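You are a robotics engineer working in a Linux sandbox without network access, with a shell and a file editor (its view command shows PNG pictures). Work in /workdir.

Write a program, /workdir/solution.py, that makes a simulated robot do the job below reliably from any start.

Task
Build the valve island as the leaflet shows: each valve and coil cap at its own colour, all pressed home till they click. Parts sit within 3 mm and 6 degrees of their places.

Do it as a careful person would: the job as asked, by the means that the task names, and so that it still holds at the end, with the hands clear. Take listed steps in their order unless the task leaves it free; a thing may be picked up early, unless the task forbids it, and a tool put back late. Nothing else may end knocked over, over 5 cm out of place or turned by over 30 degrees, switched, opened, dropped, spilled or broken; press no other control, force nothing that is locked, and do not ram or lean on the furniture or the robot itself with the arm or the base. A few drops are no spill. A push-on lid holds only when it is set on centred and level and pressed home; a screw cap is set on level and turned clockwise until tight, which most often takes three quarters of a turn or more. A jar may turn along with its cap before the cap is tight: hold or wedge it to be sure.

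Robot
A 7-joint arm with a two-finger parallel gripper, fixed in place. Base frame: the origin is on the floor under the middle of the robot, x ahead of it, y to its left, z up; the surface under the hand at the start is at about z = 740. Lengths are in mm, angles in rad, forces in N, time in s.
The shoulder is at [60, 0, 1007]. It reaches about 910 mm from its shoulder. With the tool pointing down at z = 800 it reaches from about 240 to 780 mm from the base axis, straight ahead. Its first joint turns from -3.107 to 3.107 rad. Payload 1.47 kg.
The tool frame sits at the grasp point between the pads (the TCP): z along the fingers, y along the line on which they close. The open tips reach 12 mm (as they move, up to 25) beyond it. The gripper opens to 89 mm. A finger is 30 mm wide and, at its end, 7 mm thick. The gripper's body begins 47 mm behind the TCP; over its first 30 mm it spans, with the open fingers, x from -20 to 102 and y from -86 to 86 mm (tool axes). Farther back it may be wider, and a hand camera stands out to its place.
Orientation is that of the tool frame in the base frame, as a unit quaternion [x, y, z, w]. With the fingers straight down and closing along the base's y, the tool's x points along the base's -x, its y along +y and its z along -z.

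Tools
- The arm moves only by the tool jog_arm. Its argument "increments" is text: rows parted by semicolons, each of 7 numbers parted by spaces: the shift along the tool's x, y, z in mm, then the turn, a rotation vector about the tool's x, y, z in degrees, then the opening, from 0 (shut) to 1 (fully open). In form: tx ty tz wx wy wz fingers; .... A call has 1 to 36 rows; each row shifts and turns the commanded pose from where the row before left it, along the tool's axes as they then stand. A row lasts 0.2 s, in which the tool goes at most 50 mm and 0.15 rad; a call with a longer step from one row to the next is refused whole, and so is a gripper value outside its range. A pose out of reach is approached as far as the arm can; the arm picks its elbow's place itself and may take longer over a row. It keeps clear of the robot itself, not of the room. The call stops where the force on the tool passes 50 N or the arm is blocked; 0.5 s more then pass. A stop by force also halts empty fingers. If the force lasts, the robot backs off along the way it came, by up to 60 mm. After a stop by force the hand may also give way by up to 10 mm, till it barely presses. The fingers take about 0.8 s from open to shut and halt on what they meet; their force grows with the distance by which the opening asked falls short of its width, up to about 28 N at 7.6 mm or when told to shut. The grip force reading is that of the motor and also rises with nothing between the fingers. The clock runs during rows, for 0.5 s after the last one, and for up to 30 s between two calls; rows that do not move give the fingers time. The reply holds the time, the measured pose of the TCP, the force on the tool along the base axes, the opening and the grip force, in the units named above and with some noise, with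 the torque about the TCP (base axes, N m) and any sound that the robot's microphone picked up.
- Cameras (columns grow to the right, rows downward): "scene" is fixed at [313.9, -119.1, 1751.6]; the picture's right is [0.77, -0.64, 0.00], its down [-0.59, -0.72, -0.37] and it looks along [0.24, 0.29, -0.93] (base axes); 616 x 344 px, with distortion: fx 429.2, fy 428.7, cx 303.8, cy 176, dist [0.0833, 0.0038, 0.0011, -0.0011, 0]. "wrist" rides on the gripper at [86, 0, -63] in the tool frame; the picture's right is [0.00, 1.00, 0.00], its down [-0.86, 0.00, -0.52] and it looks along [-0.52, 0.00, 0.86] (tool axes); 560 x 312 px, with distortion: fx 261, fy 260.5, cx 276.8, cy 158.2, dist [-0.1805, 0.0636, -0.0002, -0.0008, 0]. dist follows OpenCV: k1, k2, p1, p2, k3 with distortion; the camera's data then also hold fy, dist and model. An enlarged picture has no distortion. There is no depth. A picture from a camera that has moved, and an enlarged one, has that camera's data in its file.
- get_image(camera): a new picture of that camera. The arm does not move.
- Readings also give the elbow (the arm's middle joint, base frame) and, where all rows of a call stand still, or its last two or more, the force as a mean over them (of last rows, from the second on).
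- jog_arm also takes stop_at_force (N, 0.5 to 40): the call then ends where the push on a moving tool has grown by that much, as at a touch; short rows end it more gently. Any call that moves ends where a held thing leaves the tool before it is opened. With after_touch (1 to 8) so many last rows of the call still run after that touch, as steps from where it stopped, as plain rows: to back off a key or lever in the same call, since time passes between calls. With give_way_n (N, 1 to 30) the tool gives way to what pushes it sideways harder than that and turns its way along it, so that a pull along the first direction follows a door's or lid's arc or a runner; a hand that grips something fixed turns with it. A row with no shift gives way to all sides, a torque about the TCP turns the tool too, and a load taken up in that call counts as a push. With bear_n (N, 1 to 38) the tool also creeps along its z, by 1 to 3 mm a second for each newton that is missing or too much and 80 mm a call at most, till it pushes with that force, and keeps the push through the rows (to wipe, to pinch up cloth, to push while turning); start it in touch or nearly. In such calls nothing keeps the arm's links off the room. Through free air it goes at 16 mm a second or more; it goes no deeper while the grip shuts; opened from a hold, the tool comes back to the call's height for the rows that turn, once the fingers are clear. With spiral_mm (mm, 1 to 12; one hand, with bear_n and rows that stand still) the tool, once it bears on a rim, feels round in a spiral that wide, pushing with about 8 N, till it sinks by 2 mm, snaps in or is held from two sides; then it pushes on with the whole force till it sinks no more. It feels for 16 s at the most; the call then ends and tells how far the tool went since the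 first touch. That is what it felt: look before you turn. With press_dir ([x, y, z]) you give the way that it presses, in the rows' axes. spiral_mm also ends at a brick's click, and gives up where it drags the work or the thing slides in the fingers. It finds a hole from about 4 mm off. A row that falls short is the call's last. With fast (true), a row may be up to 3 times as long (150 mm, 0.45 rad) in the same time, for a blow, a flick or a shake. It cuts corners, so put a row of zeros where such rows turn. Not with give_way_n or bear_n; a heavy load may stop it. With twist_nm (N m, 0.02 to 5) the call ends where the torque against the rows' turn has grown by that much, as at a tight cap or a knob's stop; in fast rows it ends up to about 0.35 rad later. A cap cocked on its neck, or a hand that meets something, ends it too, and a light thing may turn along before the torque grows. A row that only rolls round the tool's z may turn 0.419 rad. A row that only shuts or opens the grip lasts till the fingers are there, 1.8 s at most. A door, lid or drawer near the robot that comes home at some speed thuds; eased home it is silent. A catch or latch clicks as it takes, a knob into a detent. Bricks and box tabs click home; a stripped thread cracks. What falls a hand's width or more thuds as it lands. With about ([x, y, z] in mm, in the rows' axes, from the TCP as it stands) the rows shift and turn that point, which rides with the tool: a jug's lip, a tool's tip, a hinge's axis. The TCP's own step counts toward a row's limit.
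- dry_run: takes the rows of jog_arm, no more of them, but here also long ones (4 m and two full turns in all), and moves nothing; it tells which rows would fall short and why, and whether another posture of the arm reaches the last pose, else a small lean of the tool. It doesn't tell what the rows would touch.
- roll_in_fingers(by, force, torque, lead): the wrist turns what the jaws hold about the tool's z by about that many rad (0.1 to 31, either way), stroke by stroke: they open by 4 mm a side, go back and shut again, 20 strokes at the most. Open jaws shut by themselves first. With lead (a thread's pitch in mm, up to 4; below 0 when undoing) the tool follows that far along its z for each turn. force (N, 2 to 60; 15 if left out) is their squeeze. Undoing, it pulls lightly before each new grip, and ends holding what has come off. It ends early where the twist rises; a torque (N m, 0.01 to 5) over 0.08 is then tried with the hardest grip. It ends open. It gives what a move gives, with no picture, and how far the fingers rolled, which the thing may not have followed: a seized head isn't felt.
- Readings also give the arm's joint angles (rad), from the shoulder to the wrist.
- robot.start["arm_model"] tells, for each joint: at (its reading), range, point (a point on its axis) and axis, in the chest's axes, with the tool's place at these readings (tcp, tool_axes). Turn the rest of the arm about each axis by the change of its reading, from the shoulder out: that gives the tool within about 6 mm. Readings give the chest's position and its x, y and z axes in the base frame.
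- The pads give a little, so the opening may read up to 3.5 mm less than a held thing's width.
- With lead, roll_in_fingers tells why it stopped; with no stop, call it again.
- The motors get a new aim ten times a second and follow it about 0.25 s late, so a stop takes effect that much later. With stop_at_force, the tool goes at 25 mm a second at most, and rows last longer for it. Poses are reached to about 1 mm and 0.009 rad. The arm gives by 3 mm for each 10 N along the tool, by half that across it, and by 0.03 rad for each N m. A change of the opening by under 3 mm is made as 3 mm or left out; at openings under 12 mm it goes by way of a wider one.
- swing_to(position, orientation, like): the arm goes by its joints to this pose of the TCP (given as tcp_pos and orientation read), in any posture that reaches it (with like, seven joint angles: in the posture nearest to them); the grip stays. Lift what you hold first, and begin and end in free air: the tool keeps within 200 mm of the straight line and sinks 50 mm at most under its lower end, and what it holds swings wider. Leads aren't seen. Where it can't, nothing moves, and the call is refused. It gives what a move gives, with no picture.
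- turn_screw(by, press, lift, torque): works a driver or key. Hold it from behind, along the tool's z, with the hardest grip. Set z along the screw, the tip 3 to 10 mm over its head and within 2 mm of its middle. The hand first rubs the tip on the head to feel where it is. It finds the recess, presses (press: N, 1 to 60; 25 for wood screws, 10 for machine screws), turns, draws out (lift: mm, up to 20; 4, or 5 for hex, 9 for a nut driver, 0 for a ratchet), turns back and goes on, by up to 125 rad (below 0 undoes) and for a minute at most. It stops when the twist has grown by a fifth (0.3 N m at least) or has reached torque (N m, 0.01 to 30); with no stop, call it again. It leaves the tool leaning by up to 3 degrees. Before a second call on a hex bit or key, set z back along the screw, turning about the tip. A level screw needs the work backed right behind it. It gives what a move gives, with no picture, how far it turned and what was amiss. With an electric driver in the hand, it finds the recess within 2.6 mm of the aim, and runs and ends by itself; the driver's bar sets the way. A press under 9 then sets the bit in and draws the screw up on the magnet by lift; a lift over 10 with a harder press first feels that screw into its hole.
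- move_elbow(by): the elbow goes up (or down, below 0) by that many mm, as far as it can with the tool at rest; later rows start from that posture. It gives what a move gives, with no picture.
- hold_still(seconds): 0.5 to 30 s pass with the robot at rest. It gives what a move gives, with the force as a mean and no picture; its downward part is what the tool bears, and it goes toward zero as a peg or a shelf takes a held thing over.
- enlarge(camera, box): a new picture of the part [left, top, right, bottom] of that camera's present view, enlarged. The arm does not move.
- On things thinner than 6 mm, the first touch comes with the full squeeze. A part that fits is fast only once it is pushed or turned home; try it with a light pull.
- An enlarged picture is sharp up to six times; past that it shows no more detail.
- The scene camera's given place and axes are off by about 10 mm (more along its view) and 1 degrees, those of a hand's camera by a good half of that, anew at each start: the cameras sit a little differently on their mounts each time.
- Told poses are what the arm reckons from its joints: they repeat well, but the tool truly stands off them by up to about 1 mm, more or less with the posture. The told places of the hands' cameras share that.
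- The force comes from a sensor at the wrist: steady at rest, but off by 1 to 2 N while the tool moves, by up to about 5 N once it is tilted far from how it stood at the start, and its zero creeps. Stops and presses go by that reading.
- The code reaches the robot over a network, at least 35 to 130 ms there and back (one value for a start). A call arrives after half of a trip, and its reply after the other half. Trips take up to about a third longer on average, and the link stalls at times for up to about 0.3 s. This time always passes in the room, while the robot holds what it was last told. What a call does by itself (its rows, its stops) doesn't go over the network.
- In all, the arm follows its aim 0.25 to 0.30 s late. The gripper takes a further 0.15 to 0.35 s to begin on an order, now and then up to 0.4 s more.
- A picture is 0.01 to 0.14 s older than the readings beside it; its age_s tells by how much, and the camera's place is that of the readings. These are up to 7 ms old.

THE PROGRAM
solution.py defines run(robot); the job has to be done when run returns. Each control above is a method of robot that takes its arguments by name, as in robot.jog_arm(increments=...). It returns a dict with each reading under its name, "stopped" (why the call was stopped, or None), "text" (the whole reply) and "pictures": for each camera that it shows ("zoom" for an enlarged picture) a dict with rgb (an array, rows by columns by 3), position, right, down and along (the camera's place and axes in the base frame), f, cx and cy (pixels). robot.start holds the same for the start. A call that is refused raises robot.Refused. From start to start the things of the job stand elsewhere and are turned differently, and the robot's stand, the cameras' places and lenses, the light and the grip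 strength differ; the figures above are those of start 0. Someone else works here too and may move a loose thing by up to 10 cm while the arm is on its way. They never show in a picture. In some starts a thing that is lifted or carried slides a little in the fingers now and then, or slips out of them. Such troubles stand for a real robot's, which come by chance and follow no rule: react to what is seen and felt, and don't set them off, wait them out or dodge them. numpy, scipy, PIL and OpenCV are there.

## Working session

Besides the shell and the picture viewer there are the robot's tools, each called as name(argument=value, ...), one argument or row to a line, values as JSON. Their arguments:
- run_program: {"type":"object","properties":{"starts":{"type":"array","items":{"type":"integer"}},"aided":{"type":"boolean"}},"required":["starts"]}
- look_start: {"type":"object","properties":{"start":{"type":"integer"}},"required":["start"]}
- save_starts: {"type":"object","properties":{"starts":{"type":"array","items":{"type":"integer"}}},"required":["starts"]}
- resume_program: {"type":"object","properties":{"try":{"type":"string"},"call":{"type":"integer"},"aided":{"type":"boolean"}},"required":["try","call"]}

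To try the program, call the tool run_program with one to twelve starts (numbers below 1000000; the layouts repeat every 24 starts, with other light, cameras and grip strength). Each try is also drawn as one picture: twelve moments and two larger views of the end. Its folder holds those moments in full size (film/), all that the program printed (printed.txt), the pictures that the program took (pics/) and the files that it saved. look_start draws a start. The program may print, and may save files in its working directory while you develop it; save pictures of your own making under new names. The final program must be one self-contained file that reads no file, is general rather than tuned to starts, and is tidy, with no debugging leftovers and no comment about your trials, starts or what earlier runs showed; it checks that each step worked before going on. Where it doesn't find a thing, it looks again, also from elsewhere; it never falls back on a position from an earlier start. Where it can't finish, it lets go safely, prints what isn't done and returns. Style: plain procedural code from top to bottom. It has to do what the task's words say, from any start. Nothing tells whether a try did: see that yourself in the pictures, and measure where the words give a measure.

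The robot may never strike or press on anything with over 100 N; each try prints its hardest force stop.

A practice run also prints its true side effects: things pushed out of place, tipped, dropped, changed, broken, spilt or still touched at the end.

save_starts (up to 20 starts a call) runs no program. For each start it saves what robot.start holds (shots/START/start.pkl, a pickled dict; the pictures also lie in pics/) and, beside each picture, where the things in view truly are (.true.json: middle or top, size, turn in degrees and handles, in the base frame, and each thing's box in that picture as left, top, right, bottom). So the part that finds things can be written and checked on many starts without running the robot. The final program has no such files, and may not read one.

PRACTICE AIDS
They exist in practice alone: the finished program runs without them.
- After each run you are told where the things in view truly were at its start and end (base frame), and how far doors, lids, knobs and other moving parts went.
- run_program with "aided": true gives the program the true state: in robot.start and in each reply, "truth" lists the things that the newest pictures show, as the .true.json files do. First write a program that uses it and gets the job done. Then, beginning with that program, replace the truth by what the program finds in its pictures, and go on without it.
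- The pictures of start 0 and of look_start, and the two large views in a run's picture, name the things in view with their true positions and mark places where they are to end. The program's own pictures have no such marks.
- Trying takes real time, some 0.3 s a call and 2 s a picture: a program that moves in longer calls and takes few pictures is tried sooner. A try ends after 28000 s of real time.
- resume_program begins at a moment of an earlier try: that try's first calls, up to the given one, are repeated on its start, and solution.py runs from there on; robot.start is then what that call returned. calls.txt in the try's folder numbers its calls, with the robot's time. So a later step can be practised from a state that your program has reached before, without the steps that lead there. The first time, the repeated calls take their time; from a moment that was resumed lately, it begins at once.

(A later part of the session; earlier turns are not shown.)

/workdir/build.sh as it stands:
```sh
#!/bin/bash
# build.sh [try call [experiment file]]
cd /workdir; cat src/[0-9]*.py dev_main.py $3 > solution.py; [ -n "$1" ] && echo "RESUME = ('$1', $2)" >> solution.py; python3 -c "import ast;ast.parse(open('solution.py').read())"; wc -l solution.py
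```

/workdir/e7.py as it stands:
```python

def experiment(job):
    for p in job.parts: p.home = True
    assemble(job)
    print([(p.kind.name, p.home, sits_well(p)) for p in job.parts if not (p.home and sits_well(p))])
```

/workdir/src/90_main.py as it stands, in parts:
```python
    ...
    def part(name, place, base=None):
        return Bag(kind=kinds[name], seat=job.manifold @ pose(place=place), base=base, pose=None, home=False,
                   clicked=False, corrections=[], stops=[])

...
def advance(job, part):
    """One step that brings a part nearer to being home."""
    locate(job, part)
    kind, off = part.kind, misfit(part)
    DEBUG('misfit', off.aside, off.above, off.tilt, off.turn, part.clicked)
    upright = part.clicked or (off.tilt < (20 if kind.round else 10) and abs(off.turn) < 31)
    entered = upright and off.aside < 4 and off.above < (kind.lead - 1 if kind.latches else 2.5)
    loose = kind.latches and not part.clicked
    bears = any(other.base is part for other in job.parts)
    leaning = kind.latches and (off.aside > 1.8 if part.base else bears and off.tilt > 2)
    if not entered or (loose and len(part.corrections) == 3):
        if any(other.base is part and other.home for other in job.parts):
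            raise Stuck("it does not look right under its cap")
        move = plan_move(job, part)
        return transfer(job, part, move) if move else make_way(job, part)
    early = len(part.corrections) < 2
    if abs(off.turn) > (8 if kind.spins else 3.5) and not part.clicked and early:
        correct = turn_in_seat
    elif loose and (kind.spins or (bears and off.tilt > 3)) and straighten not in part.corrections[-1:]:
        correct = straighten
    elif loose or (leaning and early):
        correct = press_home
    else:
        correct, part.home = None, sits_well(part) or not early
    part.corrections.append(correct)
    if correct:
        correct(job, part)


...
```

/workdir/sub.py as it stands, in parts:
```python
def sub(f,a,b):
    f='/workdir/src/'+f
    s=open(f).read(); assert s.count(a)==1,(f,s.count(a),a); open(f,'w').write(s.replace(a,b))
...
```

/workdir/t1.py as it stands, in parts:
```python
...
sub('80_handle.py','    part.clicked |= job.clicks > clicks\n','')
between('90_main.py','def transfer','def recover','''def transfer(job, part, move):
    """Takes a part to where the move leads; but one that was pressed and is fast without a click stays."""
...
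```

```bash
cd /workdir && cat dev_main.py sm.py lg.sh yaw.py sub.py; ls runs | tail -20
```

```text
import pickle, time, traceback, copy
LOG = open('log.txt', 'w'); REC = []; SPY = [None]; T0 = time.time()
def tname(n): return {'coil':'solenoid coil','elbow':'inlet elbow','silencer':'bronze silencer'}.get(n,n.replace(' cap',' coil cap'))
def vs(kind, P):
    T = [t for t in SPY[0].truth if t['name'] == tname(kind.name)]
    if P is None or not T: return ''
    c = carry(P, kind.middle if kind.name == 'coil' else kind.form.middle); t = min(T, key=lambda t: np.linalg.norm(c - t['centre']))
    return f"err{(c - t['centre']).round(1)} tilt {np.degrees(np.arccos(P[2,2].clip(-1,1))):.0f}/{t['tilt']} yaw {bearing_of(P[:3,0]):.0f}/{t['yaw']:.0f}"
def short(r): return ' ; '.join(l for l in r['text'].split('\n') if not l.startswith(('clock','tcp_pos','orient','contact_f','mean f','torque','finger_','joint','elbow','chest')))[:200]
def leanof(T): return round(float(np.degrees(np.arccos(-T[2,2].clip(-1,1)))))
def deg(s): return np.r_[s[:3], np.degrees(s[3:])].round(1)
def DEBUG(tag, *a):
    np.set_printoptions(suppress=True, linewidth=200)
    if tag == 'cal': return
    if tag == 'reply': a[0].reply = a[1]; return
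    if tag == 'state':
        job = a[0]; st = {k: v for k, v in vars(job).items() if k not in ('robot', 'parts', 'pressed', 'room', 'cal', 'reply', 'standing', 'ground', 'foreign', 'fixtures')}
        REC.append(Bag(tag=tag, call=SPY[0].n, job=copy.deepcopy(st), parts=[{k: [c and c.__name__ for c in v] if k == 'corrections' else v for k, v in vars(p).items() if k not in ('kind', 'fit', 'base', 'seat')} for p in job.parts])); return
    if tag == 'survey':
        job = a[0]; s = 'missing ' + str([p.kind.name for p in job.parts if p.pose is None])
        REC.append(Bag(tag=tag, call=SPY[0].n, manifold=job.manifold, fixtures=job.fixtures, foreign=np.packbits(job.foreign), balance=job.balance, arm=job.arm, lens=job.lens, parts=[(p.kind.name, p.pose) for p in job.parts]))
    elif tag in ('inspect', 'glance'):
        job, part, views, best = a[:4]
        s = f'{part.kind.name} n{len(views)} c{best.colours:.2f} e{best.edges:.2f} {vs(part.kind, best.pose)}'
        if tag == 'glance': s += f' near {a[5].edges:.2f} far {a[6].edges:.2f} moved {deg(step_between(job.tool, best.pose @ inverse(a[4]) @ job.tool))}' + (' FAR' if best is a[6] else '')
        REC.append(Bag(tag=tag, call=SPY[0].n, name=part.kind.name, pose=best.pose, before=a[4] if a[4:] else part.pose, truth=list(SPY[0].truth), index=[p is part for p in job.parts].index(True), parts=[(p.kind.name, p.pose) for p in job.parts], held=job.held is not None,
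                       views=[Bag(png=cv2.imencode('.jpg', v.rgb[..., ::-1], [1, 92])[1], f=v.f, centre=v.centre, pose=v.pose, tool=v.tool, gap=v.gap) for v in views]))
    elif tag == 'move':
        job, part, m = a; s = f'{part.kind.name} cost {m.cost:.1f} axis {m.grip[:3,1].round(1)} lean {leanof(m.start@m.grip)}/{None if m.target is None else leanof(m.target@m.grip)} w{m.width:.1f} open {m.opening} way {m.way} at {carry(inverse(job.manifold), m.start[:3,3]).round()}'
        REC.append(Bag(tag=tag, call=SPY[0].n, name=part.kind.name, move=m))
    elif tag == 'grip':
        job, part, m, slack = a; s = f'gap {job.gap} for {m.width:.1f} slack {deg(slack)} F{job.reply["contact_force"]}'
    elif tag == 'push':
        job, up, floor = a; s = f'h {job.tool[2,3]-floor:.1f} xy {job.tool[:2,3].round(1)} d {(job.aim[:3,3]-job.tool[:3,3]).round(1)} F{(job.force-job.idle_force).round(1)} T{job.reply["torque"]} rot {np.degrees(Rotation.from_matrix(job.tool[:3,:3] @ up.T).as_rotvec()).round(1)}'
    elif tag in ('lowered', 'pressed', 'top press', 'felt'):
        job, tool = a; s = f'{(job.manifold[:3,:3].T @ (job.tool[:3,3] - tool[:3,3])).round(1)} F{job.reply["contact_force"]} gap {job.gap} {short(job.reply)}'
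    else: s = ' '.join(str(np.round(x, 1) if isinstance(x, (float, np.ndarray)) else x) for x in a)
    LOG.write(f'[{SPY[0].n} {time.time()-T0:.0f}s] {tag}: {s}\n'); LOG.flush()
_print = print
def print(*a): _print(*a); DEBUG('PRINT', *a)
class Spy:
    def __init__(s, r): s.r = r; s.truth = []; s.n = 0
    def __getattr__(s, n):
        a = getattr(s.r, n)
        if n in ('start', 'Refused'): return a
        def f(**k):
            out = a(**k); s.n += 1
            t = out.get('truth')
            if t and n == 'enlarge': s.truth = t['things'] if isinstance(t, dict) else t
            if n != 'enlarge' and (out.get('stopped') or 'heard' in out['text']): DEBUG('  reply', n, out.get('contact_force'), short(out))
            return out
        return f
def restore(robot):
    old = pickle.load(open(f'/workdir/runs/{RESUME[0]}/rec.pkl', 'rb'))
    S = [e for e in old if e.tag == 'survey'][0]; st = [e for e in old if e.tag == 'state' and e.call == RESUME[1]][0]; REC.append(S)
    job = Bag(robot=robot, **{'pressed': None, **st.job}); robot.n = RESUME[1]; job.fixtures = S.fixtures
    f = np.unpackbits(S.foreign).reshape(1160, -1).astype(bool); job.foreign = np.pad(f, ((0, 0), (0, MAP_SIZE[1] - f.shape[1])), 'edge')
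    note_heights(job)
    job.parts = list_parts(job)
    for p, q in zip(job.parts, st.parts):
        vars(p).update(q)
        if isinstance(p.corrections, int): p.corrections = [None] * p.corrections
        p.corrections = [c and globals()[c] for c in p.corrections]
    refresh(job)
    return job
_run = globals().get('run')
def run(robot):
    SPY[0] = robot = Spy(robot)
    try:
        if 'RESUME' in globals():
            job = restore(robot); globals().get('experiment', assemble)(job)
        else: _run(robot)
    except Exception:
        print(traceback.format_exc())
    pickle.dump(REC, open('rec.pkl', 'wb'))
import sys,re,glob
# one line per part step
for d in sorted(x[:-8] for a in sys.argv[1:] for x in glob.glob(f'/workdir/runs/{a}*/log.txt')):
    print('==',d.split('/')[-1]); line=''; lastF=''
    for l in open(d+'/log.txt'):
        m=re.match(r'\[(\d+) \d+s\] *([^:]*): ?(.*)',l.strip())
        if not m: continue
        n,tag,s=m.groups()
        if tag=='move':
            w=re.match(r'(.*) cost (\S+) axis .* lean (\S+) w(\S+) .* way (\d+)',s)
            line+=f' |{n} {"".join(x[:3] for x in w[1].split())} {w[3]}'+('' if w[5]=='0' else '*')
        elif tag=='push': lastF=re.search(r'F\[(.*?)\]',s)[1].split()[-1]
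        elif tag=='felt': line+=' felt'
        elif tag in('pressed','top press'): line+=(' TOP' if tag[0]=='t' else ' ')+f'{float(lastF or 0):.0f}N'; lastF=''
        elif tag=='reply' and 'heard' in s: line+=' '+s.split('heard: ')[1].split(' ;')[0].replace('snap','!')
        elif tag=='reply' and 'left the tool' in s: line+=' LOST'
        elif tag=='glance' and 'FAR' in s: line+=' FAR'
        elif tag=='turned': line+=' turn'+s.split()[0]
        elif tag=='survey': line+=f' survey{n}'+s[8:].replace('[]','')
        elif tag=='PRINT': line+=f' <<{n} {s.split(": ")[-1][:22]}>>'
    print(line)
#!/bin/bash
# lg.sh run [pattern] : compact log
sed -e 's/stopped in row \([0-9]*\): the force on the tool changed by as much as was asked.*/TOUCH\1/; s/; the commanded pose.*//; s/the tool went since the first touch: /went/; s/stopped in row [0-9]*: it sank and bears again, or is held from two sides/SANK/; s/ [0-9]*s\]/]/; s/  reply: jog_arm//; s/  */ /g' runs/$1/log.txt | grep -v "^\[[0-9]*\] \[.*TOUCH[0-9]*$" | cut -c1-200
import glob,re,sys,collections
rows=collections.defaultdict(list)
for f in sorted(sum((glob.glob(f'runs/{a}*/log.txt') for a in sys.argv[1:]),[])):
    cur=None
    for l in open(f):
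        m=re.match(r'\[(\d+) \d+s\] move: (.*) cost (\S+) axis .* lean (\d+)/(\S+) w(\S+) .* way (\d+)',l)
        if m:
            if cur: rows[cur['k']].append('>'.join(cur['t']))
            cur=dict(k=(m[2][:3],int(m[5])//15*15,round(float(m[6]))),t=[],n=m[2],on=False,done=False) if m[2] in('silencer','elbow') and m[7]=='0' and m[5]!='None' else None
        if not cur or cur['done']: continue
        if ' pressed:' in l: cur['on']=True
        m=re.match(r'.*misfit: (\S+) (\S+) (\S+) (\S+) (\S+)',l)
        if m and cur['on']:
            cur['t'].append(m[4] if m[5]=='True' else f'(h{m[2]} t{float(m[3]):.0f} {m[4]})'); cur['done']=m[5]=='True'
    if cur: rows[cur['k']].append('>'.join(cur['t']))
for k in sorted(rows): print(k,' '.join(x for x in rows[k] if x))
def sub(f,a,b):
    f='/workdir/src/'+f
    s=open(f).read(); assert s.count(a)==1,(f,s.count(a),a); open(f,'w').write(s.replace(a,b))
def between(f,a,b,new):
    f='/workdir/src/'+f
    s=open(f).read(); i=s.index(a); j=s.index(b,i+1) if b else len(s); open(f,'w').write(s[:i]+new+s[j:])
043_start241
043_start242
043_start243
043_start244
043_start245
044_start246
044_start247
044_start248
044_start249
044_start250
044_start251
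045_start246
045_start247
046_start246
047_start246
048_start247
049_start247
050_start247
051_start247
052_start247
```

```bash
cd /workdir && ./lg.sh 052_start247 | head -70; cat runs/049_start247/printed.txt | tail -30; ls runs/049_start247 runs/052_start247
```

```text
[921] inspect: coil n3 c0.87 e0.61 err[-0.1 0.5 0.4] tilt 1/0 yaw -91/-90
[921] misfit: 1.2 0.1 0.9 -0.8 False
[929] inspect: coil n3 c0.85 e0.62 err[-0.8 -0.8 0.3] tilt 0/0 yaw -90/-89
[929] misfit: 0.7 -0.0 0.4 0.3 False
[936] inspect: coil n3 c0.87 e0.54 err[-0.4 0.5 0.7] tilt 2/0 yaw -91/-90
[936] misfit: 0.4 0.3 1.5 -0.6 False
[942] inspect: coil n3 c0.83 e0.60 err[-0.2 -0.2 0.2] tilt 3/4 yaw -97/-97
[942] misfit: 3.6 0.9 3.1 -7.5 False
[946] glance: coil n1 c0.90 e0.72 err[ 0. -0. 0.3] tilt 3/4 yaw -97/-97 near 0.72 far 0.73 moved [-0.3 -0.2 -0.1 -0. 0.1 -0.1]
[950] grip: gap 28.1 for 28.1 slack [-0. 0. -0.2 0. 0.2 0. ] F[0.2, -0.2, 0.7]
[951] turned: 0 [ 0.7 -0.5 0.3] [-0.05, 0.05, -0.02]
[959] inspect: coil n3 c0.84 e0.68 err[-0.5 -0.6 0.5] tilt 3/4 yaw -91/-91
[959] misfit: 3.2 1.2 2.7 -0.8 False
[965] inspect: coil n3 c0.80 e0.59 err[-0.7 -0.5 0.5] tilt 4/4 yaw -91/-91
[965] misfit: 3.3 1.1 4.4 -1.0 False
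[971] inspect: green cap n3 c0.96 e0.63 err[-0.5 0.3 1. ] tilt 1/0 yaw -102/-93
[971] misfit: 0.4 0.7 0.8 0 True
[977] inspect: blue cap n3 c0.99 e0.65 err[-0.8 0.7 1.2] tilt 2/0 yaw 51/-134
[977] misfit: 0.9 0.9 1.5 0 True
[983] inspect: red cap n3 c0.99 e0.66 err[-0.1 0.5 0.8] tilt 0/0 yaw 138/-124
[983] misfit: 0.3 0.5 0.4 0 True
[989] inspect: yellow cap n3 c0.99 e0.71 err[-0.2 0.6 1.5] tilt 3/4 yaw 26/-26
[989] misfit: 4.4 1.2 3.3 0 True
[989] move: yellow cap cost 1.7 axis [ 1. 0. -0.] lean 3/0 w19.0 open 26.0 way 0 at [62. 10. 56.]
[994] glance: yellow cap n1 c0.79 e0.64 err[0.1 0.5 1.6] tilt 3/4 yaw -175/-26 near 0.64 far 0.72 moved [-0.1 0.4 -0. 0.1 0. -0. ]
[998] grip: gap 18.8 for 19.0 slack [ 0.8 -0. 0.5 -0. 0.2 0. ] F[0.7, 0.1, 0.6]
[999] [0.1, 0.3, -1.6] heard: pop
[1002] glance: yellow cap n1 c0.99 e0.58 err[-0.2 -0.2 0.6] tilt 1/6 yaw -60/-87 near 0.35 far 0.58 moved [ 1. -0. 1.6 -0. -1.7 -0. ] FAR
[1004] lowered: [ 0. 0.3 10.7] F[0.4, -0.4, -1.3] gap 18.8 TOUCH3
[1005] push: h 13.1 xy [587.5 115.1] d [-1.5 0. -3.4] F[0.4 0.1 3.8] T[-0.11, 0.13, 0.02] rot [ 0.1 -0.2 -0. ]
[1006] push: h 12.9 xy [587.9 114.9] d [-2.7 0.1 -6.7] F[1.3 0. 7.2] T[-0.06, 0.16, 0.01] rot [ 0.2 -0.6 -0.1]
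[1007] push: h 12.5 xy [589.4 114.9] d [-4.9 -0.1 -9.8] F[ 2.4 0.1 10.1] T[-0.01, 0.01, 0.0] rot [-0. -0.3 -0.2]
[1008] push: h 11.4 xy [590.5 113.2] d [ -6.4 1.4 -12.2] F[ 2.7 -1.4 14.3] T[-0.09, 0.02, -0.02] rot [ 0.3 -0.4 0. ]
[1009] push: h 11.4 xy [591.4 113.9] d [ -7.7 0.3 -15.6] F[ 2.2 -0.8 18.2] T[-0.12, -0.01, -0.01] rot [-0.1 0.1 0.2]
[1011] felt: [-0.3 5.4 7. ] F[0.1, -0.5, 7.0] gap 18.8 went[0.3, 1.2, -2.0]
[1011] pressed: [-0.3 5.4 7. ] F[0.1, -0.5, 7.0] gap 18.8 went[0.3, 1.2, -2.0]
[1012] PRINT: yellow cap: the part did not go into its seat
[1026] inspect: yellow cap n3 c0.99 e0.24 err[-17.5 -48.8 16.8] tilt 72/90 yaw 37/-19
[1067] survey: missing []
[1074] inspect: yellow cap n3 c0.75 e0.51 err[0.4 0.2 1.6] tilt 94/90 yaw -12/-19
[1074] misfit: 204.2 -80.7 93.7 0 False
[1074] move: yellow cap cost 6.0 axis [1. 0. 0.] lean 64/30 w19.0 open 26.0 way 0 at [ -65. -143. -18.]
[1079] glance: yellow cap n1 c1.00 e0.57 err[0.4 0.3 1.6] tilt 94/90 yaw 161/-19 near 0.57 far 0.67 moved [-0.1 -0. -0.1 0. 0. -0. ]
[1083] grip: gap 18.8 for 19.0 slack [ 0.4 0. -0.5 0. 0.2 0. ] F[0.2, -1.2, 0.2]
[1088] glance: yellow cap n1 c0.74 e0.54 err[ 0.4 -2.8 0.9] tilt 6/11 yaw -180/-39 near 0.45 far 0.54 moved [ 2.2 -0. 0.1 -0. -5.5 0. ] FAR
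[1090] lowered: [ 0.1 0.6 10. ] F[-0.3, 0.7, 0.7] gap 18.8 TOUCH3
[1091] push: h 12.4 xy [587.2 93.5] d [-1.2 0.2 -3.4] F[ 0.2 -0.4 5.5] T[-0.04, 0.03, -0.01] rot [ 0.2 -0.2 -0.1]
[1092] push: h 12.4 xy [587.2 93.6] d [-2. -0.1 -6.9] F[-0.1 -0.8 9.7] T[0.08, 0.06, 0.01] rot [ 0.2 -0.2 -0.1]
[1093] push: h 12.4 xy [587.7 93.5] d [ -3.4 -0.2 -10.4] F[-1.8 -0.3 16.2] T[0.2, 0.09, 0.04] rot [0. 0. 0.]
[1094] push: h 12.1 xy [587.2 92.8] d [ -3.7 0.3 -12.2] F[-1. -0.7 18.4] T[0.29, 0.08, 0.04] rot [ 0.2 -0.2 -0. ]
[1096] felt: [1.3 0. 8.7] F[-3.4, 0.4, 7.8] gap 18.8 went[-0.5, 0.1, -1.1]
[1096] pressed: [1.3 0. 8.7] F[-3.4, 0.4, 7.8] gap 18.8 went[-0.5, 0.1, -1.1]
[1097] PRINT: yellow cap: the part did not go into its seat
[1110] inspect: yellow cap n3 c1.00 e0.21 err[44.7 8.7 17.6] tilt 46/90 yaw -94/98
[1151] survey: missing []
[1157] inspect: yellow cap n3 c0.73 e0.43 err[1. 0.2 1.2] tilt 95/90 yaw 106/98
[1157] misfit: 242.6 -81.1 94.9 0 False
[1157] move: yellow cap cost 7.0 axis [ 1. -0. 0.] lean 5/60 w19.0 open 26.0 way 14 at [ 5. -218. -19.]
[1161] glance: yellow cap n1 c1.00 e0.55 err[0.8 0.2 1.1] tilt 95/90 yaw -83/98 near 0.55 far 0.60 moved [ 0.2 -0. 0.1 -0. -0. 0. ]
[1163] touched at: 16.2
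[1163] PRINT: yellow cap: the fingers met something
[1170] inspect: yellow cap n3 c0.83 e0.51 err[0.6 0.6 1.1] tilt 92/90 yaw -84/98
[1170] misfit: 243.0 -81.3 91.7 0 False
[1170] move: yellow cap cost 6.8 axis [ 1. 0. -0.] lean 32/60 w19.0 open 26.0 way 0 at [ 5. -218. -19.]
[1174] glance: yellow cap n1 c1.00 e0.64 err[0.5 0.6 0.9] tilt 92/90 yaw -84/98 near 0.64 far 0.65 moved [ 0.1 -0. 0.1 -0. -0. -0. ]
[1178] grip: gap 18.8 for 19.0 slack [-0.2 -0. -0.5 0. -0.2 0. ] F[-0.1, 0.4, 0.8]
[1179] refused: [ 1. -0.6 -0.4 3. -1.2 0.5 -1.6] [ 0.4 0.3 -0. 2.6 0.5 -0.9 -0.1]
[1186] [-0.4, 0.1, 1.2] stopped in row 3: the held thing left the tool
[1186] PRINT: yellow cap: the arm cannot get there
[1194] inspect: yellow cap n3 c0.00 e0.05 err[-102.6 61.7 0.7] tilt 72/90 yaw -30/-68
runs/049_start247:
calls.txt
film
film.png
log.txt
pics
printed.txt
rec.pkl
solution.py

runs/052_start247:
calls.txt
film
film.png
log.txt
pics
printed.txt
rec.pkl
solution.py
```

```bash
cd /workdir && cat src/10_base.py src/20_kit.py src/40_move.py
```

```text
"""Builds the valve island: four valves, four coils, four caps, two silencers and the inlet elbow.

The wrist camera is calibrated on the manifold's holes, and each part is found by fitting its shape to the pictures.
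A part goes to its seat by the cheapest grip that keeps clear of the room, by way of the table where it has to be
taken anew, and is pressed till it clicks. It counts as home once the camera has measured it there.
"""

from contextlib import suppress
from functools import cache
from types import SimpleNamespace as Bag

import cv2
import numpy as np
from scipy import ndimage
from scipy.linalg import block_diag
from scipy.optimize import least_squares
from scipy.spatial import ConvexHull
from scipy.spatial.transform import Rotation

X, Y, Z = np.eye(3)


class Stuck(Exception):
    """A step that did not work out; the caller tries it another way or gives up."""


# ---------------------------------------------------------------- poses (4 x 4 matrices, mm)

def unit(v):
    v = np.asarray(v, float)
    return v / np.maximum(np.linalg.norm(v, axis=-1, keepdims=True), 1e-9)


def pose(rotation=np.eye(3), place=(0, 0, 0)):
    """One pose, or a stack of them, from rotation matrices and places."""
    rotation, place = np.asarray(rotation, float), np.asarray(place, float)
    out = np.zeros(np.broadcast_shapes(rotation.shape[:-2], place.shape[:-1]) + (4, 4))
    out[..., :3, :3], out[..., :3, 3], out[..., 3, 3] = rotation, place, 1
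    return out


def turn(axis, degrees):
    return Rotation.from_rotvec(np.radians(degrees)[..., None] * unit(axis)).as_matrix()


def inverse(p):
    back = np.swapaxes(p[..., :3, :3], -1, -2)
    return pose(back, -(back @ p[..., :3, 3:])[..., 0])


def carry(p, points):
    """Points given in the frame of p (or of each p of a stack), in the outer frame."""
    points = np.asarray(points, float)
    if points.ndim == 1:
        return p[..., :3, :3] @ points + p[..., :3, 3]
    return points @ np.swapaxes(p[..., :3, :3], -1, -2) + p[..., None, :3, 3]


def shifted(p, shift):
    return pose(p[..., :3, :3], p[..., :3, 3] + shift)


def nudged(p, step):
    """p shifted by step[:3] and turned by the rotation vector step[3:], both in its own axes."""
    return p @ pose(Rotation.from_rotvec(step[3:]).as_matrix(), step[:3])


def step_between(a, b):
    """The step with which nudged() takes a to b."""
    d = inverse(a) @ b
    return np.r_[d[:3, 3], Rotation.from_matrix(d[:3, :3]).as_rotvec()]


def frame_along(z, x):
    """The rotation with this z axis whose x axis lies nearest to x."""
    z = unit(z)
    y = unit(np.cross(z, x))
    return np.stack([np.cross(y, z), y, np.broadcast_to(z, y.shape)], axis=-1)


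def heading(degrees):
    angle = np.radians(degrees)
    return np.stack([np.cos(angle), np.sin(angle), 0 * angle], axis=-1)


def bearing_of(vector):
    return np.degrees(np.arctan2(vector[..., 1], vector[..., 0]))


def grid(*axes):
    return np.stack(np.meshgrid(*axes, indexing="ij"), axis=-1).reshape(-1, len(axes)).astype(float)


# ---------------------------------------------------------------- the kit, as drawn in the leaflet
# The manifold's frame: origin on its top face, x to the right, y to the back, z up.
# A part's frame lies likewise when it is seated, with its origin on the face that it sits on.

NOMINAL_TABLE = 740.0
MANIFOLD_HEIGHT = 32.0
STATIONS = {"green": -66.0, "blue": -22.0, "red": 22.0, "yellow": 66.0}
HOLES = np.array([(x, y, 0) for x in STATIONS.values() for y in (-16, 16)]
                 + [(-112, 0, 0), (108, -17, 0), (108, 17, 0)], float)


def peg(diameter, y=0):
    return marked(lathe("brass", [(-9, diameter - 2), (-8, diameter), (1, diameter)], (0, y, 0)), thin=True)


def hole(diameter, z, outward, place=(0, 0, 0)):
    return lathe("hole", [(z - outward, diameter), (z + outward * 0.1, diameter)], place)


def manifold_solids():
    stickers = [block(colour, (x - 20, x + 20), ys, zs) for colour, x in STATIONS.items()
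                for ys, zs in (((-47, -34), (-30, -27.9)), ((-32.1, -31), (-19, -3)))]
    screws = [lathe("steel", [(-30, 9), (-24, 9)], place) for place in grid((-120, 114), (-40, 40), (0,))]
    holes = [hole(diameter, 0, 1, place) for place, diameter in zip(HOLES, [6.5, 10.5] * 4 + [10.5, 8.5, 8.5])]
    return [block("alloy", (-132, 126), (-32, 32), (-31, 0)), block("board", (-132, 126), (-48, 48), (-32, -28)),
            *stickers, *screws, *holes]


def board_solids():
    """The board with rails for the valves, and the one with pins for coils and caps."""
    def posts(diameter, height, places):
        return [lathe("white", [(1, diameter), (height, diameter)], (x, y, 0)) for x, y in places]

    plate = block("board", (-76, 76), (-122, 122), (0, 9))
    rails = [block("white", (x - 3, x + 3), (y - 24, y + 24), (1, 20))
             for x, y in grid((-45.5, -26.5, 26.5, 45.5), (12, -78))]
    return ([plate, *rails, *posts(21, 21, [(0, 94)])],
            [plate, *posts(7.5, 18, grid((-36, 36), (30, 92))), *posts(19, 21, [(0, -90), (50, -90)]),
             *posts(5, 15, [(-50, -32), (0, -32), (50, -32), (-50, -90)])])


def valve_solids(colour):
    return [block(colour, (-11.9, 11.9), (-26.8, 26.8), (0.2, 27.9)), peg(5.5, -16), peg(9.4, 16),
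            lathe("steel", [(26, 8.4), (54.2, 8.4)], (0, 10, 0)),
            lathe("steel", [(54, 6.2), (62.2, 6.2), (63, 4.6)], (0, 10, 0)),
            lathe("brass", [(26, 12.7), (32, 12.7)], (0, -18, 0), sides=6),
            lathe("navy", [(26, 9), (36, 9)], (0, -18, 0)), block("label", (-10, 10), (-26.9, -26), (15, 24))]


def coil_solids():
    blades = [marked(block("steel", (x - 2.3, x + 2.3), (13, 19.5), (z - 0.4, z + 0.4)), thin=True)
              for x, z in ((0, 19), (-6, 10), (6, 10))]
    return [block("black", (-12, 12), (-14, 14), (0, 26)), hole(9.6, 26, 1), hole(9.6, 0, -1), *blades,
            block("label", (-10, 10), (-14.1, -13), (9.3, 19))]


def cap_solids(colour):
    return [lathe(colour, [(0, 18.8), (11, 18.8), (14, 15.6)]), hole(6.5, 0, -1)]


def silencer_solids():
    return [peg(8), lathe("brass", [(0, 17.3), (7, 17.3)], sides=6), lathe("bronze", [(6, 14.8), (26, 12), (27, 10)])]


def elbow_solids():
    collet = marked(lathe("navy", [(10, 12), (23, 12)], (0, 0, 19.5), -Y), springy=True)
    return [peg(10), lathe("brass", [(0, 19.6), (6, 19.6)], sides=6), lathe("black", [(5, 16), (26, 16), (28, 12)]),
            lathe("black", [(0, 13.3), (20.2, 13.3)], (0, 0, 19.5), -Y), collet]


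# ---------------------------------------------------------------- moving

def listen(job, reply):
    """A click, however late it comes, is that of the part last pressed."""
    if job.pressed and ("snap" in reply["text"] or "click" in reply["text"]):
        job.pressed.clicked = True
    return reply


def note(job, reply):
    """Takes in the readings of a reply."""
    job.tool = pose(Rotation.from_quat(reply["orientation"]).as_matrix(), reply["tcp_pos"])
    job.joints = np.array(reply["joint angles"])
    job.gap, job.force = reply["finger_gap"], np.array(reply["contact_force"])
    DEBUG('reply', job, reply)
    return listen(job, reply)


def jog(job, steps, **options):
    rows = [[*step[:3], *np.degrees(step[3:]), job.opening] for step in steps]
    text = ";".join(" ".join(f"{value:.4f}" for value in row) for row in rows)
    return note(job, job.robot.jog_arm(increments=text, **options))


def set_gap(job, gap):
    job.opening = float(np.clip(gap / FULL_GAP, 0, 1))
    jog(job, np.zeros((1, 6)))


def glide(job, goal, guard=None, row=30.0):
    """Straight on from the commanded pose to goal. False if a touch of guard newtons ended it early."""
    start, whole = job.aim, step_between(job.aim, goal)
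    length = np.linalg.norm(whole[:3])
    count = int(np.clip(max(length / row, np.linalg.norm(whole[3:]) / 0.1) + 1, 1, 36))
    way = [nudged(start, whole * share) for share in np.linspace(0, 1, count + 1)]
    options = {"stop_at_force": guard} if guard else {}
    stopped = jog(job, [step_between(a, b) for a, b in zip(way, way[1:])], **options)["stopped"]
    share = step_between(start, job.tool)[:3] @ whole[:3] / max(length, 1) ** 2 if stopped else 1
    job.aim = nudged(start, whole * share)
    return not stopped


def postures(job, room, goals):
    """For each tool pose the best posture that keeps off the room, and its cost (inf: there is none)."""
    joints, costs = np.zeros((len(goals), 7)), np.full(len(goals), np.inf)
    bearing = np.arctan2(goals[:, 1, 3], goals[:, 0, 3])
    for swivel in (0, 0.7, -0.7):
        open_ = np.flatnonzero(np.isinf(costs))
        if len(open_):
            seeds = np.tile([0, 0.3, swivel, 1.6, 0, 1.2, 0], (len(open_), 1))
            seeds[:, 0] = bearing[open_] - 0.7 * swivel
            seeds[:, 6] = bearing[open_] - np.arctan2(goals[open_, 0, 1], -goals[open_, 1, 1])
            joints[open_], good = solve_joints(job.arm, goals[open_], seeds, swivel)
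            if room is not None:
                good &= arm_intrusion(job, room, joints[open_]) < 0
            costs[open_[good]] = 0.5 * abs(swivel) + 0.02 * (joints[open_[good]][:, [4, 6]] ** 2).sum(1)
    return joints, costs


def outline(gap, kind=None, in_hand=None):
    """Points on the hand and on a part that it holds, in the tool's frame."""
    points = hand_shape(*[round(gap / 4) * 4] * 2).points
    return points if kind is None else np.concatenate([points, carry(in_hand, kind.rough.faces.at)])


def outline_points(job):
    return outline(job.gap, job.held and job.held.kind, job.in_hand)


def way_is_free(job, start, end):
    """Whether a swing keeps off the room; if it begins too near, it must lead away."""
    joints = np.linspace(start, end, int(np.abs(end - start).max() / 0.025) + 2)
    hand = intrusion(job.room, arm_frames(job.arm, joints)[2], outline_points(job), SWING)
    lifts = np.array([hand, arm_intrusion(job, job.room, joints)])
    return (lifts < np.maximum(np.minimum.accumulate(lifts, axis=1), 0) + 3).all() and lifts[:, -1].max() < 3


def follow(job, poses):
    """Jogs slowly through tool poses, in place of a swing that the arm has refused."""
    for goal in poses:
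        if not glide(job, goal, guard=15) or np.linalg.norm(job.tool[:3, 3] - goal[:3, 3]) > 8:
            raise Stuck("the arm cannot get there")


def swing(job, joints, goal=None):
    """Along the straight way in joint space to a posture; in halves where the way is long or strays far."""
    way = arm_frames(job.arm, np.linspace(job.joints, joints, 15))[2]
    places, goal = way[:, :3, 3], way[-1] if goal is None else goal
    stray = np.linalg.norm(places - np.linspace(places[0], places[-1], 15), axis=1).max()
    sag = min(places[0, 2], places[-1, 2]) - places[:, 2].min()
    if stray > 130 or sag > 30 or np.abs(joints - job.joints).max() > 2.8:
        swing(job, (job.joints + joints) / 2)
        way = arm_frames(job.arm, np.linspace(job.joints, joints, 15))[2]
    try:
        reply = job.robot.swing_to(position=goal[:3, 3].tolist(), like=joints.tolist(),
                                   orientation=Rotation.from_matrix(goal[:3, :3]).as_quat().tolist())
    except job.robot.Refused as refusal:
        DEBUG('refused', job.joints, joints)
        if job.held is None:
            raise Stuck(f"a swing was refused: {refusal}")
        return follow(job, [*way[2:-1:2], goal])
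    job.aim = goal
    if note(job, reply)["stopped"]:
        job.aim = job.tool
        raise Stuck(f"a swing was stopped: {reply['stopped']}")


def travel(job, goal, joints):
    """Through free air to a tool pose and its posture, by the lowest way that keeps off the room."""
    def detours(tool, posture):
        inward = -unit(tool[:3, 3] * [1, 1, 0]) * max(0, np.linalg.norm(tool[:2, 3]) - 450)
        poses = shifted(tool, np.array([50 * Z, 110 * Z, 60 * Z + inward / 2, 180 * Z + inward]))
        found, good = solve_joints(job.arm, poses, posture, margin=0.4)
        return [(0, [])] + [(k + 1, [found[k]]) for k in np.flatnonzero(good)]

    high_up = pose(frame_along(-Z, heading(np.arange(0, 360, 90))), carry(job.manifold, [0, -170, 220]))
    middles = [(0, [])] + [(5, [posture]) for posture in postures(job, None, high_up)[0]]
    firsts, lasts = detours(job.tool, job.joints), detours(goal, joints)
    ways = [(a + b + c, [job.joints, *first, *middle, *last, joints])
            for a, first in firsts for b, middle in middles for c, last in lasts]
    is_free = cache(lambda start, end: way_is_free(job, np.array(start), np.array(end)))
    for _, way in sorted(ways, key=lambda entry: entry[0]):
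        if all(is_free(tuple(a), tuple(b)) for a, b in zip(way, way[1:])):
            for posture in way[1:-1]:
                swing(job, posture)
            return swing(job, joints, goal)
    DEBUG('no way', job.joints.round(2).tolist(), joints.round(2).tolist())
    raise Stuck("no free way leads there")


def way_out(job, tool, points):
    """How the hand gets from a low pose into free air: straight up, then off a wall if need be.

    Gives these two poses and the posture at the last one, or None if the arm cannot do it.
    """
    inward = unit((carry(job.manifold, [0, -200, 0]) - tool[:3, 3]) * [1, 1, 0])
    low, cost = postures(job, job.room, tool[None])
    for away in (0, 15, 30, 60) if np.isfinite(cost[0]) else ():
        poses = shifted(tool, away * inward + np.arange(0, 200, 5)[:, None] * Z)
        for entry in poses[intrusion(job.room, poses, points, SWING) < -2][:9:4]:
            above = shifted(entry, -away * inward)
            joints, good = solve_joints(job.arm, np.array([above, entry]), low[0], margin=0.4)
            if good.all() and arm_intrusion(job, job.room, joints[1:])[0] < 0:
                return Bag(above=above, entry=entry, joints=joints[1])
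    return None
```

```bash
cd /workdir && python3 sm.py 045_start247 049_start247; ./lg.sh 045_start247 | grep -n -A14 "move: yellow" | grep -v push | head -90
```

```text
== 045_start247
 survey64 |70 greval 30/60 ! 19N |108 bluval 28/60 ! 15N |146 redval 24/30* thud LOST <<162 the hand met something>> survey212 |218 redval 45/45 LOST <<228 the hand met something>> |237 redval 31/60 39N ! |300 yelval 0/0* |322 yelval 44/45 felt ! 20N TOP26N |382 coi 15/15 felt 14N |421 coi 27/0 12N |459 coi 1/0 LOST <<470 the hand met something>> |478 coi 1/0 13N |511 coi 0/0 16N |546 grecap 2/0 ! 15N |583 blucap 2/0 ! 11N |618 redcap 1/0 ! 12N |654 yelcap 16/0 ! 22N |690 sil 49/45 6N ! TOP18N |738 sil 49/45 8N turn0 ! TOP29N |814 elb 60/4* FAR |836 elb 61/30 felt 5N ! TOP30N <<917 The valve island is bu>>
== 049_start247
 |690 sil 49/45 5N ! |748 sil 49/45 5N ! TOP31N |832 elb 45/19* |857 elb 60/30 felt 5N ! turn0
92:[300] move: yellow valve cost 5.8 axis [ 0. -1. 0.] lean 0/0 w53.7 open 62.0 way 8 at [-190. 85. -11.]
93-[304] glance: yellow valve n1 c0.99 e0.56 near 0.56 far 0.67 moved [-0.3 0.1 0.1 0. 0.1 -0.1]
94-[308] grip: gap 54.0 for 53.7 slack [-0.3 -0. 0.2 -0. 0. -0. ] F[0.2, -0.4, 0.3]
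95-[312] glance: yellow valve n1 c0.98 e0.53 near 0.53 far 0.63 moved [-0.2 0.1 -0. -0. 0.2 -0. ]
96-[314] set down at: 0.7
97-[322] inspect: yellow valve n3 c0.96 e0.59 
98-[322] misfit: 246.9 -34.0 89.4 -11.9 False
99:[322] move: yellow valve cost 2.8 axis [ 0. -1. 0.] lean 44/45 w53.7 open 62.0 way 0 at [ 178. -227. -20.]
100-[326] glance: yellow valve n1 c0.98 e0.69 near 0.69 far 0.72 moved [-0.9 0. -0.3 0.2 0.4 -0.4]
101-[330] grip: gap 54.0 for 53.7 slack [ 0.3 0. -0.1 -0. -0.1 0. ] F[0.3, -1.4, 0.4]
102-[336] glance: yellow valve n1 c0.86 e0.41 near 0.41 far 0.61 moved [ 0.1 -0. 0.2 0.1 0. -0.1]
103-[338] lowered: [0.1 0.1 9.4] F[-0.1, 0.3, 1.0] gap 54.0 TOUCH4
108-[344] felt: [3.5 0.5 3.1] F[-3.1, 5.9, 5.9] gap 54.0 went[0.2, -3.0, -5.8]
112-[348] [0.0, 4.3, 20.3] heard: snap
--
237:[654] move: yellow cap cost 1.6 axis [ 1. -0. 0.] lean 16/0 w19.0 open 26.0 way 0 at [-27. -53. -28.]
238-[658] glance: yellow cap n1 c0.95 e0.54 near 0.54 far 0.57 moved [-0. 0.2 0. 0. 0. -0. ]
239-[662] grip: gap 18.8 for 19.0 slack [-0.1 0. 0. 0. -0. 0. ] F[-0.1, 0.3, 1.1]
240-[667] glance: yellow cap n1 c0.97 e0.56 near 0.56 far 0.59 moved [-0. 0.1 0. 0. 0. -0. ]
241-[669] lowered: [-0.5 0.6 2.4] F[0.0, 0.3, 1.2] gap 18.8 TOUCH7
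246-[674] [-2.2, -0.8, 22.6] heard: snap
248-[674] pressed: [-0.7 0.9 0.9] F[-2.2, -0.8, 22.6] gap 18.8 heard: snap
249-[683] inspect: yellow cap n3 c0.99 e0.70 
250-[683] misfit: 0.2 0.6 0.8 0 True
251-[690] inspect: silencer n3 c0.95 e0.53 
```

```bash
cd /workdir && ./lg.sh 045_start247 | sed -n 103,135p;  ./lg.sh 049_start247 | grep -v "push" | head -70
```

```text
[338] lowered: [0.1 0.1 9.4] F[-0.1, 0.3, 1.0] gap 54.0 TOUCH4
[339] push: h 11.9 xy [576.9 98.3] d [-0.9 0.1 -3.5] F[0.6 0.4 5.5] T[-0.05, 0.09, 0.02] rot [ 0.1 -0.1 0. ]
[340] push: h 11.8 xy [577. 98.1] d [-1.8 0.2 -6.9] F[-0.9 -0.8 13.1] T[0.07, 0.26, 0.06] rot [ 0.4 0.1 -0.3]
[341] push: h 11.7 xy [577.2 98.2] d [ -3. -0.2 -10.3] F[-1.3 0.4 17.7] T[0.24, 0.39, 0.03] rot [ 0.5 -0. 0.3]
[342] push: h 11.7 xy [577.2 98.3] d [ -3.4 -0.3 -11.3] F[-1.1 -0.2 19.4] T[0.22, 0.33, 0.08] rot [ 0.1 -0. -0.1]
[344] felt: [3.5 0.5 3.1] F[-3.1, 5.9, 5.9] gap 54.0 went[0.2, -3.0, -5.8]
[345] push: h 5.5 xy [577.2 95. ] d [-1.2 0.8 -3.4] F[-2.8 5.4 10.3] T[0.25, 0.22, 0.53] rot [ 0.1 -0.4 -0.1]
[346] push: h 5.5 xy [577.1 95. ] d [-2.4 1.5 -6.9] F[-3.4 4.3 16.7] T[0.31, 0.12, 0.52] rot [-0. -0.5 -0. ]
[347] push: h 5.1 xy [577.3 94.8] d [ -4. 2.2 -10. ] F[-4.1 3.5 21.5] T[0.35, 0.08, 0.53] rot [ 0.2 -0.3 -0.2]
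[348] [0.0, 4.3, 20.3] heard: snap
[348] push: h 1.7 xy [577.3 94.9] d [ -5.5 2.5 -10.1] F[-0.1 4. 20.4] T[0.25, 0.09, 0.46] rot [-0.1 -0.4 -0.2]
[348] pressed: [ 3.6 0.4 -0.8] F[0.0, 4.3, 20.3] gap 54.0 heard: snap
[357] inspect: yellow valve n3 c0.95 e0.59 
[357] misfit: 0.7 0.7 3.8 -0.2 True
[362] push: h 4.4 xy [586.3 111.6] d [-0.6 -0.5 -3.4] F[ 0.5 -0.1 3.7] T[0.06, 0.0, 0.0] rot [ 0.1 -0.2 0. ]
[363] push: h 4.2 xy [586.5 111.7] d [-1.6 -0.7 -6.7] F[-1.4 0.6 10. ] T[0.04, 0.05, 0.0] rot [ 0.1 -0.1 0.1]
[364] push: h 4.1 xy [586.5 112.1] d [ -2.7 -1.2 -10.1] F[-0.9 0.9 13.2] T[0.05, 0.02, -0.01] rot [ 0.2 -0.3 0. ]
[365] push: h 4.1 xy [586.9 112.9] d [ -4.1 -2. -13.6] F[-0.8 0.9 18.7] T[0.07, 0.09, -0.02] rot [ 0. -0.3 -0.1]
[366] push: h 3.9 xy [587.2 113.7] d [ -5.4 -2.8 -16.9] F[-1.6 1.4 23.4] T[0.05, 0.12, -0.03] rot [-0.2 0.1 -0. ]
[367] push: h 4.0 xy [587.3 114.2] d [ -6.2 -3.2 -18.9] F[-3. 2.1 26. ] T[0.08, 0.08, -0.01] rot [ 0.5 -0.2 0.1]
[368] top press: [-2.5 -0.1 -0.4] F[-0.2, -0.5, 1.3] gap 0.0 
[375] inspect: yellow valve n3 c0.94 e0.55 
[375] misfit: 0.7 0.4 0.6 -0.2 True
[382] inspect: coil n3 c0.78 e0.64 
[382] misfit: 424.4 -59.6 0.2 -159.3 False
[382] move: coil cost 0.7 axis [ 1. -0. 0.] lean 15/15 w24.0 open 32.0 way 0 at [317. 194. -32.]
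[388] glance: coil n1 c0.93 e0.71 near 0.71 far 0.72 moved [-0.3 0.1 0. 0.1 0.2 -0. ]
[392] grip: gap 24.0 for 24.0 slack [ 0.1 0. 0.6 -0. 0.2 -0. ] F[0.0, 0.1, 0.7]
[397] glance: coil n1 c0.85 e0.50 near 0.50 far 0.59 moved [ 0.1 0. 0.1 -0. -0. 0. ]
[399] lowered: [ 0.2 -0. 26.8] F[0.0, -0.2, -0.3] gap 24.0 TOUCH8
[401] [0.2, -0.1, 0.6] went[-1.0, -1.7, 0.2] ; SANK
[401] felt: [ 1.8 -0.7 1.5] F[0.2, -0.1, 0.6] gap 24.0 went[-1.0, -1.7, 0.2] ; SANK
[402] lowered: [0. 0. 1.5] F[0.5, -0.1, 0.6] gap 24.0 TOUCH2
[683] inspect: yellow cap n3 c0.99 e0.70 err[0.3 0.3 0.6] tilt 1/0 yaw -38/-32
[683] misfit: 0.4 0.3 1.0 0 True
[690] inspect: silencer n3 c0.96 e0.58 err[0.3 0.7 0.8] tilt 94/94 yaw -1/-174
[690] misfit: 199.3 -41.5 93.7 -24.2 False
[690] move: silencer cost 5.7 axis [ 1. -0. -0.] lean 49/45 w13.4 open 22.0 way 0 at [ 59. -170. -24.]
[694] glance: silencer n1 c0.96 e0.54 err[0.3 1. 0.8] tilt 94/94 yaw -174/-174 near 0.54 far 0.56 moved [-0.2 0. -0.2 0. 0. -0. ]
[698] grip: gap 12.4 for 13.4 slack [-0.1 0. 0.7 -0. -0. 0. ] F[-0.6, -1.0, 0.7]
[703] glance: silencer n1 c0.92 e0.51 err[-0.2 -0.2 0.5] tilt 0/2 yaw -150/-150 near 0.51 far 0.54 moved [-0. -0.1 0. -0. 0. -0. ]
[705] lowered: [0.7 0.1 0.9] F[-0.4, 0.6, 1.3] gap 12.4 TOUCH7
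[706] pressed: [ 0.8 -0.1 0.7] F[0.1, 0.9, 5.7] gap 12.4 
[715] inspect: silencer n3 c0.97 e0.65 err[-0.7 0.3 1.2] tilt 1/0 yaw -91/-150
[715] misfit: 0.7 0.8 0.5 -0.6 False
[720] glance: silencer n1 c1.00 e0.60 err[-0.7 0.3 1.2] tilt 1/0 yaw -91/-150 near 0.60 far 0.74 moved [-0.1 0.1 -0. 0. 0. -0. ]
[724] grip: gap 14.8 for 17.3 slack [ 0.3 0. -0.5 -0. 0. -0. ] F[-0.2, 0.2, 0.6]
[725] straightened: [-2. -1.1 1. ] [0.18, -0.34, 0.22] [-0.4 -0.1 -0.2 0. 0. -0. ]
[732] [-4.1, -0.1, 32.0] heard: snap
[742] inspect: silencer n3 c0.96 e0.64 err[-0. 0.5 0.8] tilt 1/0 yaw -90/150
[742] misfit: 0.3 -0.6 0.6 -0.5 True
[748] inspect: silencer n3 c0.95 e0.56 err[-0.8 -1.1 0.8] tilt 94/94 yaw 165/-7
[748] misfit: 232.1 -41.6 94.5 23.1 False
[748] move: silencer cost 5.8 axis [1. 0. 0.] lean 49/45 w13.4 open 22.0 way 0 at [ -91. -159. -24.]
[752] glance: silencer n1 c0.96 e0.53 err[-0.4 -1.2 0.8] tilt 94/94 yaw -7/-7 near 0.53 far 0.56 moved [-0. 0.4 -0. 0.1 -0. -0. ]
[756] grip: gap 12.4 for 13.4 slack [ 0.7 -0. 0.4 0. 0.2 -0. ] F[-0.5, 1.2, 1.2]
[762] glance: silencer n1 c0.94 e0.41 err[-0.6 0.3 2.4] tilt 0/2 yaw 150/150 near 0.41 far 0.46 moved [ 0.1 -0.1 0.1 0. -0. -0. ]
[764] lowered: [-0.3 0. 9.4] F[-0.4, 1.0, 1.2] gap 12.4 TOUCH4
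[767] pressed: [ 0.4 -1.1 2. ] F[0.7, 1.5, 6.6] gap 12.4 
[776] inspect: silencer n3 c0.97 e0.65 err[-0.6 0.6 1.4] tilt 1/0 yaw -152/148
[776] misfit: 0.6 1.0 1.1 -1.6 False
[781] glance: silencer n1 c0.95 e0.65 err[-0.4 0.3 1.3] tilt 1/0 yaw -152/148 near 0.65 far 0.67 moved [ 0. 0.5 0.1 0.2 -0. 0. ]
[785] grip: gap 14.8 for 17.3 slack [-0.1 -0. 0.1 -0. 0.1 -0. ] F[-0.4, 0.4, 0.7]
[786] straightened: [0. 0.4 1. ] [-0.11, -0.02, -0.01] [-0.3 -0.4 0.3 -0. 0. 0. ]
[803] inspect: silencer n3 c0.98 e0.67 err[0.1 0.6 1.6] tilt 0/0 yaw -90/150
[803] misfit: 0.4 1.3 0.1 -0.1 False
[813] [-5.6, -0.5, 32.1] heard: snap
[814] top press: [ 0.1 0.1 -2.3] F[-0.6, 0.5, 1.9] gap 0.0 
[822] inspect: silencer n3 c0.97 e0.62 err[-0.1 0.5 0.9] tilt 1/0 yaw -35/150
[822] misfit: 0.4 -0.5 0.9 -4.7 True
[832] inspect: elbow n3 c0.90 e0.59 err[-0.1 -1. 0.7] tilt 179/180 yaw -175/-175
[832] misfit: 244.2 -37.3 179.1 -84.6 False
[832] move: elbow cost 8.3 axis [-1. -0. 0.] lean 45/19 w17.0 open 26.0 way 12 at [-342. 82. -4.]
[837] glance: elbow n1 c0.96 e0.57 err[ 0.1 -1.1 0.7] tilt 179/180 yaw -175/-175 near 0.57 far 0.67 moved [-0.1 0.2 -0.1 0. 0. 0. ]
[841] grip: gap 18.8 for 17.0 slack [ 0.4 0. -0.8 0. 0.1 0. ] F[-0.5, 1.3, 1.1]
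[846] glance: elbow n1 c0.95 e0.59 err[-0.3 1.7 1.9] tilt 115/116 yaw 0/0 near 0.59 far 0.68 moved [-0.1 0.1 -0.1 0. 0. 0. ]
[848] set down at: -2.3
[857] inspect: elbow n3 c0.88 e0.53 err[0.3 0.4 1.7] tilt 90/91 yaw -2/-2
[857] misfit: 206.8 -39.8 90.3 87.6 False
[857] move: elbow cost 3.4 axis [-1. -0. 0.] lean 60/30 w16.1 open 24.0 way 0 at [ 23. -170. -23.]
[862] glance: elbow n1 c0.85 e0.51 err[0.3 0.5 1.7] tilt 90/91 yaw -2/-2 near 0.51 far 0.58 moved [-0.1 -0.1 -0. -0. 0. -0. ]
[866] grip: gap 16.1 for 16.1 slack [ 0.8 0. -0.1 -0. -0.2 0. ] F[-0.4, -1.2, 0.8]
[873] glance: elbow n1 c0.64 e0.52 err[-1.8 -0.2 1. ] tilt 0/2 yaw -90/-88 near 0.52 far 0.57 moved [ 0.1 0.1 0. -0. -0.1 -0. ]
[875] lowered: [ 0.4 -0.5 8.9] F[-0.2, 0.3, 0.8] gap 16.1 TOUCH4
[878] felt: [-0.4 0.4 0.2] F[0.2, 4.7, 5.2] gap 16.1 went[1.3, -0.2, -0.3]
[878] pressed: [-0.4 0.4 0.2] F[0.2, 4.7, 5.2] gap 16.1 went[1.3, -0.2, -0.3]
[887] inspect: elbow n3 c0.89 e0.56 err[-0.4 0.2 -0.1] tilt 1/0 yaw -91/-90
[887] misfit: 1.4 0.0 0.7 -1.0 False
[891] glance: elbow n1 c0.91 e0.55 err[-0.3 0.1 -0.1] tilt 1/0 yaw -91/-90 near 0.55 far 0.61 moved [-0.1 0. -0.1 0. 0. -0. ]
[895] grip: gap 26.8 for 28.3 slack [-0.3 0. -0.8 0. 0.1 0. ] F[-1.6, 0.9, 0.7]
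[896] straightened: [0.3 0.5 0.4] [-0.12, -0.06, 0.01] [ 0.2 0.6 -0.6 -0. -0. 0. ]
[903] [-3.3, -0.7, 29.8] heard: snap
[913] inspect: elbow n3 c0.90 e0.55 err[-1.6 -0.1 -0.1] tilt 1/0 yaw -91/-90
[913] misfit: 0.4 -0.9 0.5 -0.9 True
[921] inspect: coil n3 c0.87 e0.62 err[0. 0.5 0.5] tilt 1/0 yaw -90/-90
[921] misfit: 1.1 0.2 0.5 -0.4 False
[929] inspect: coil n3 c0.85 e0.62 err[-0.9 -0.6 0.2] tilt 1/0 yaw -90/-89
[929] misfit: 0.8 -0.1 0.6 0.3 False
[936] inspect: coil n3 c0.88 e0.58 err[-0.3 0.5 0.8] tilt 1/0 yaw -90/-90
[936] misfit: 0.4 0.4 1.2 -0.4 False
[942] inspect: coil n3 c0.81 e0.61 err[-0.1 -0.3 0.2] tilt 3/4 yaw -98/-97
[942] misfit: 3.5 0.9 3.4 -7.7 False
[947] glance: coil n1 c0.79 e0.53 err[ 0.1 -0.4 0.3] tilt 3/4 yaw -98/-97 near 0.53 far 0.62 moved [-0. 0.2 -0. 0.1 -0. -0. ]
```

```bash
cd /workdir && python3 - <<'E'
from sub import *
sub('90_main.py','''    entered = upright and off.aside < 4 and off.above < (kind.lead - 1 if kind.latches else 2.5)
    loose = kind.latches and not part.clicked
    bears = any(other.base is part for other in job.parts)
''','''    bears = any(other.base is part for other in job.parts)
    covered = any(other.base is part and other.home for other in job.parts)
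    near = off.aside < (9 if part.clicked or covered else 4)
    entered = upright and near and off.above < (kind.lead - 1 if kind.latches else 2.5)
    loose = kind.latches and not part.clicked
''')
sub('90_main.py','''        if any(other.base is part and other.home for other in job.parts):
            raise''','''        if covered:
            raise''')
E
./build.sh 049_start247 913 e7.py
```

```text
2082 solution.py
```

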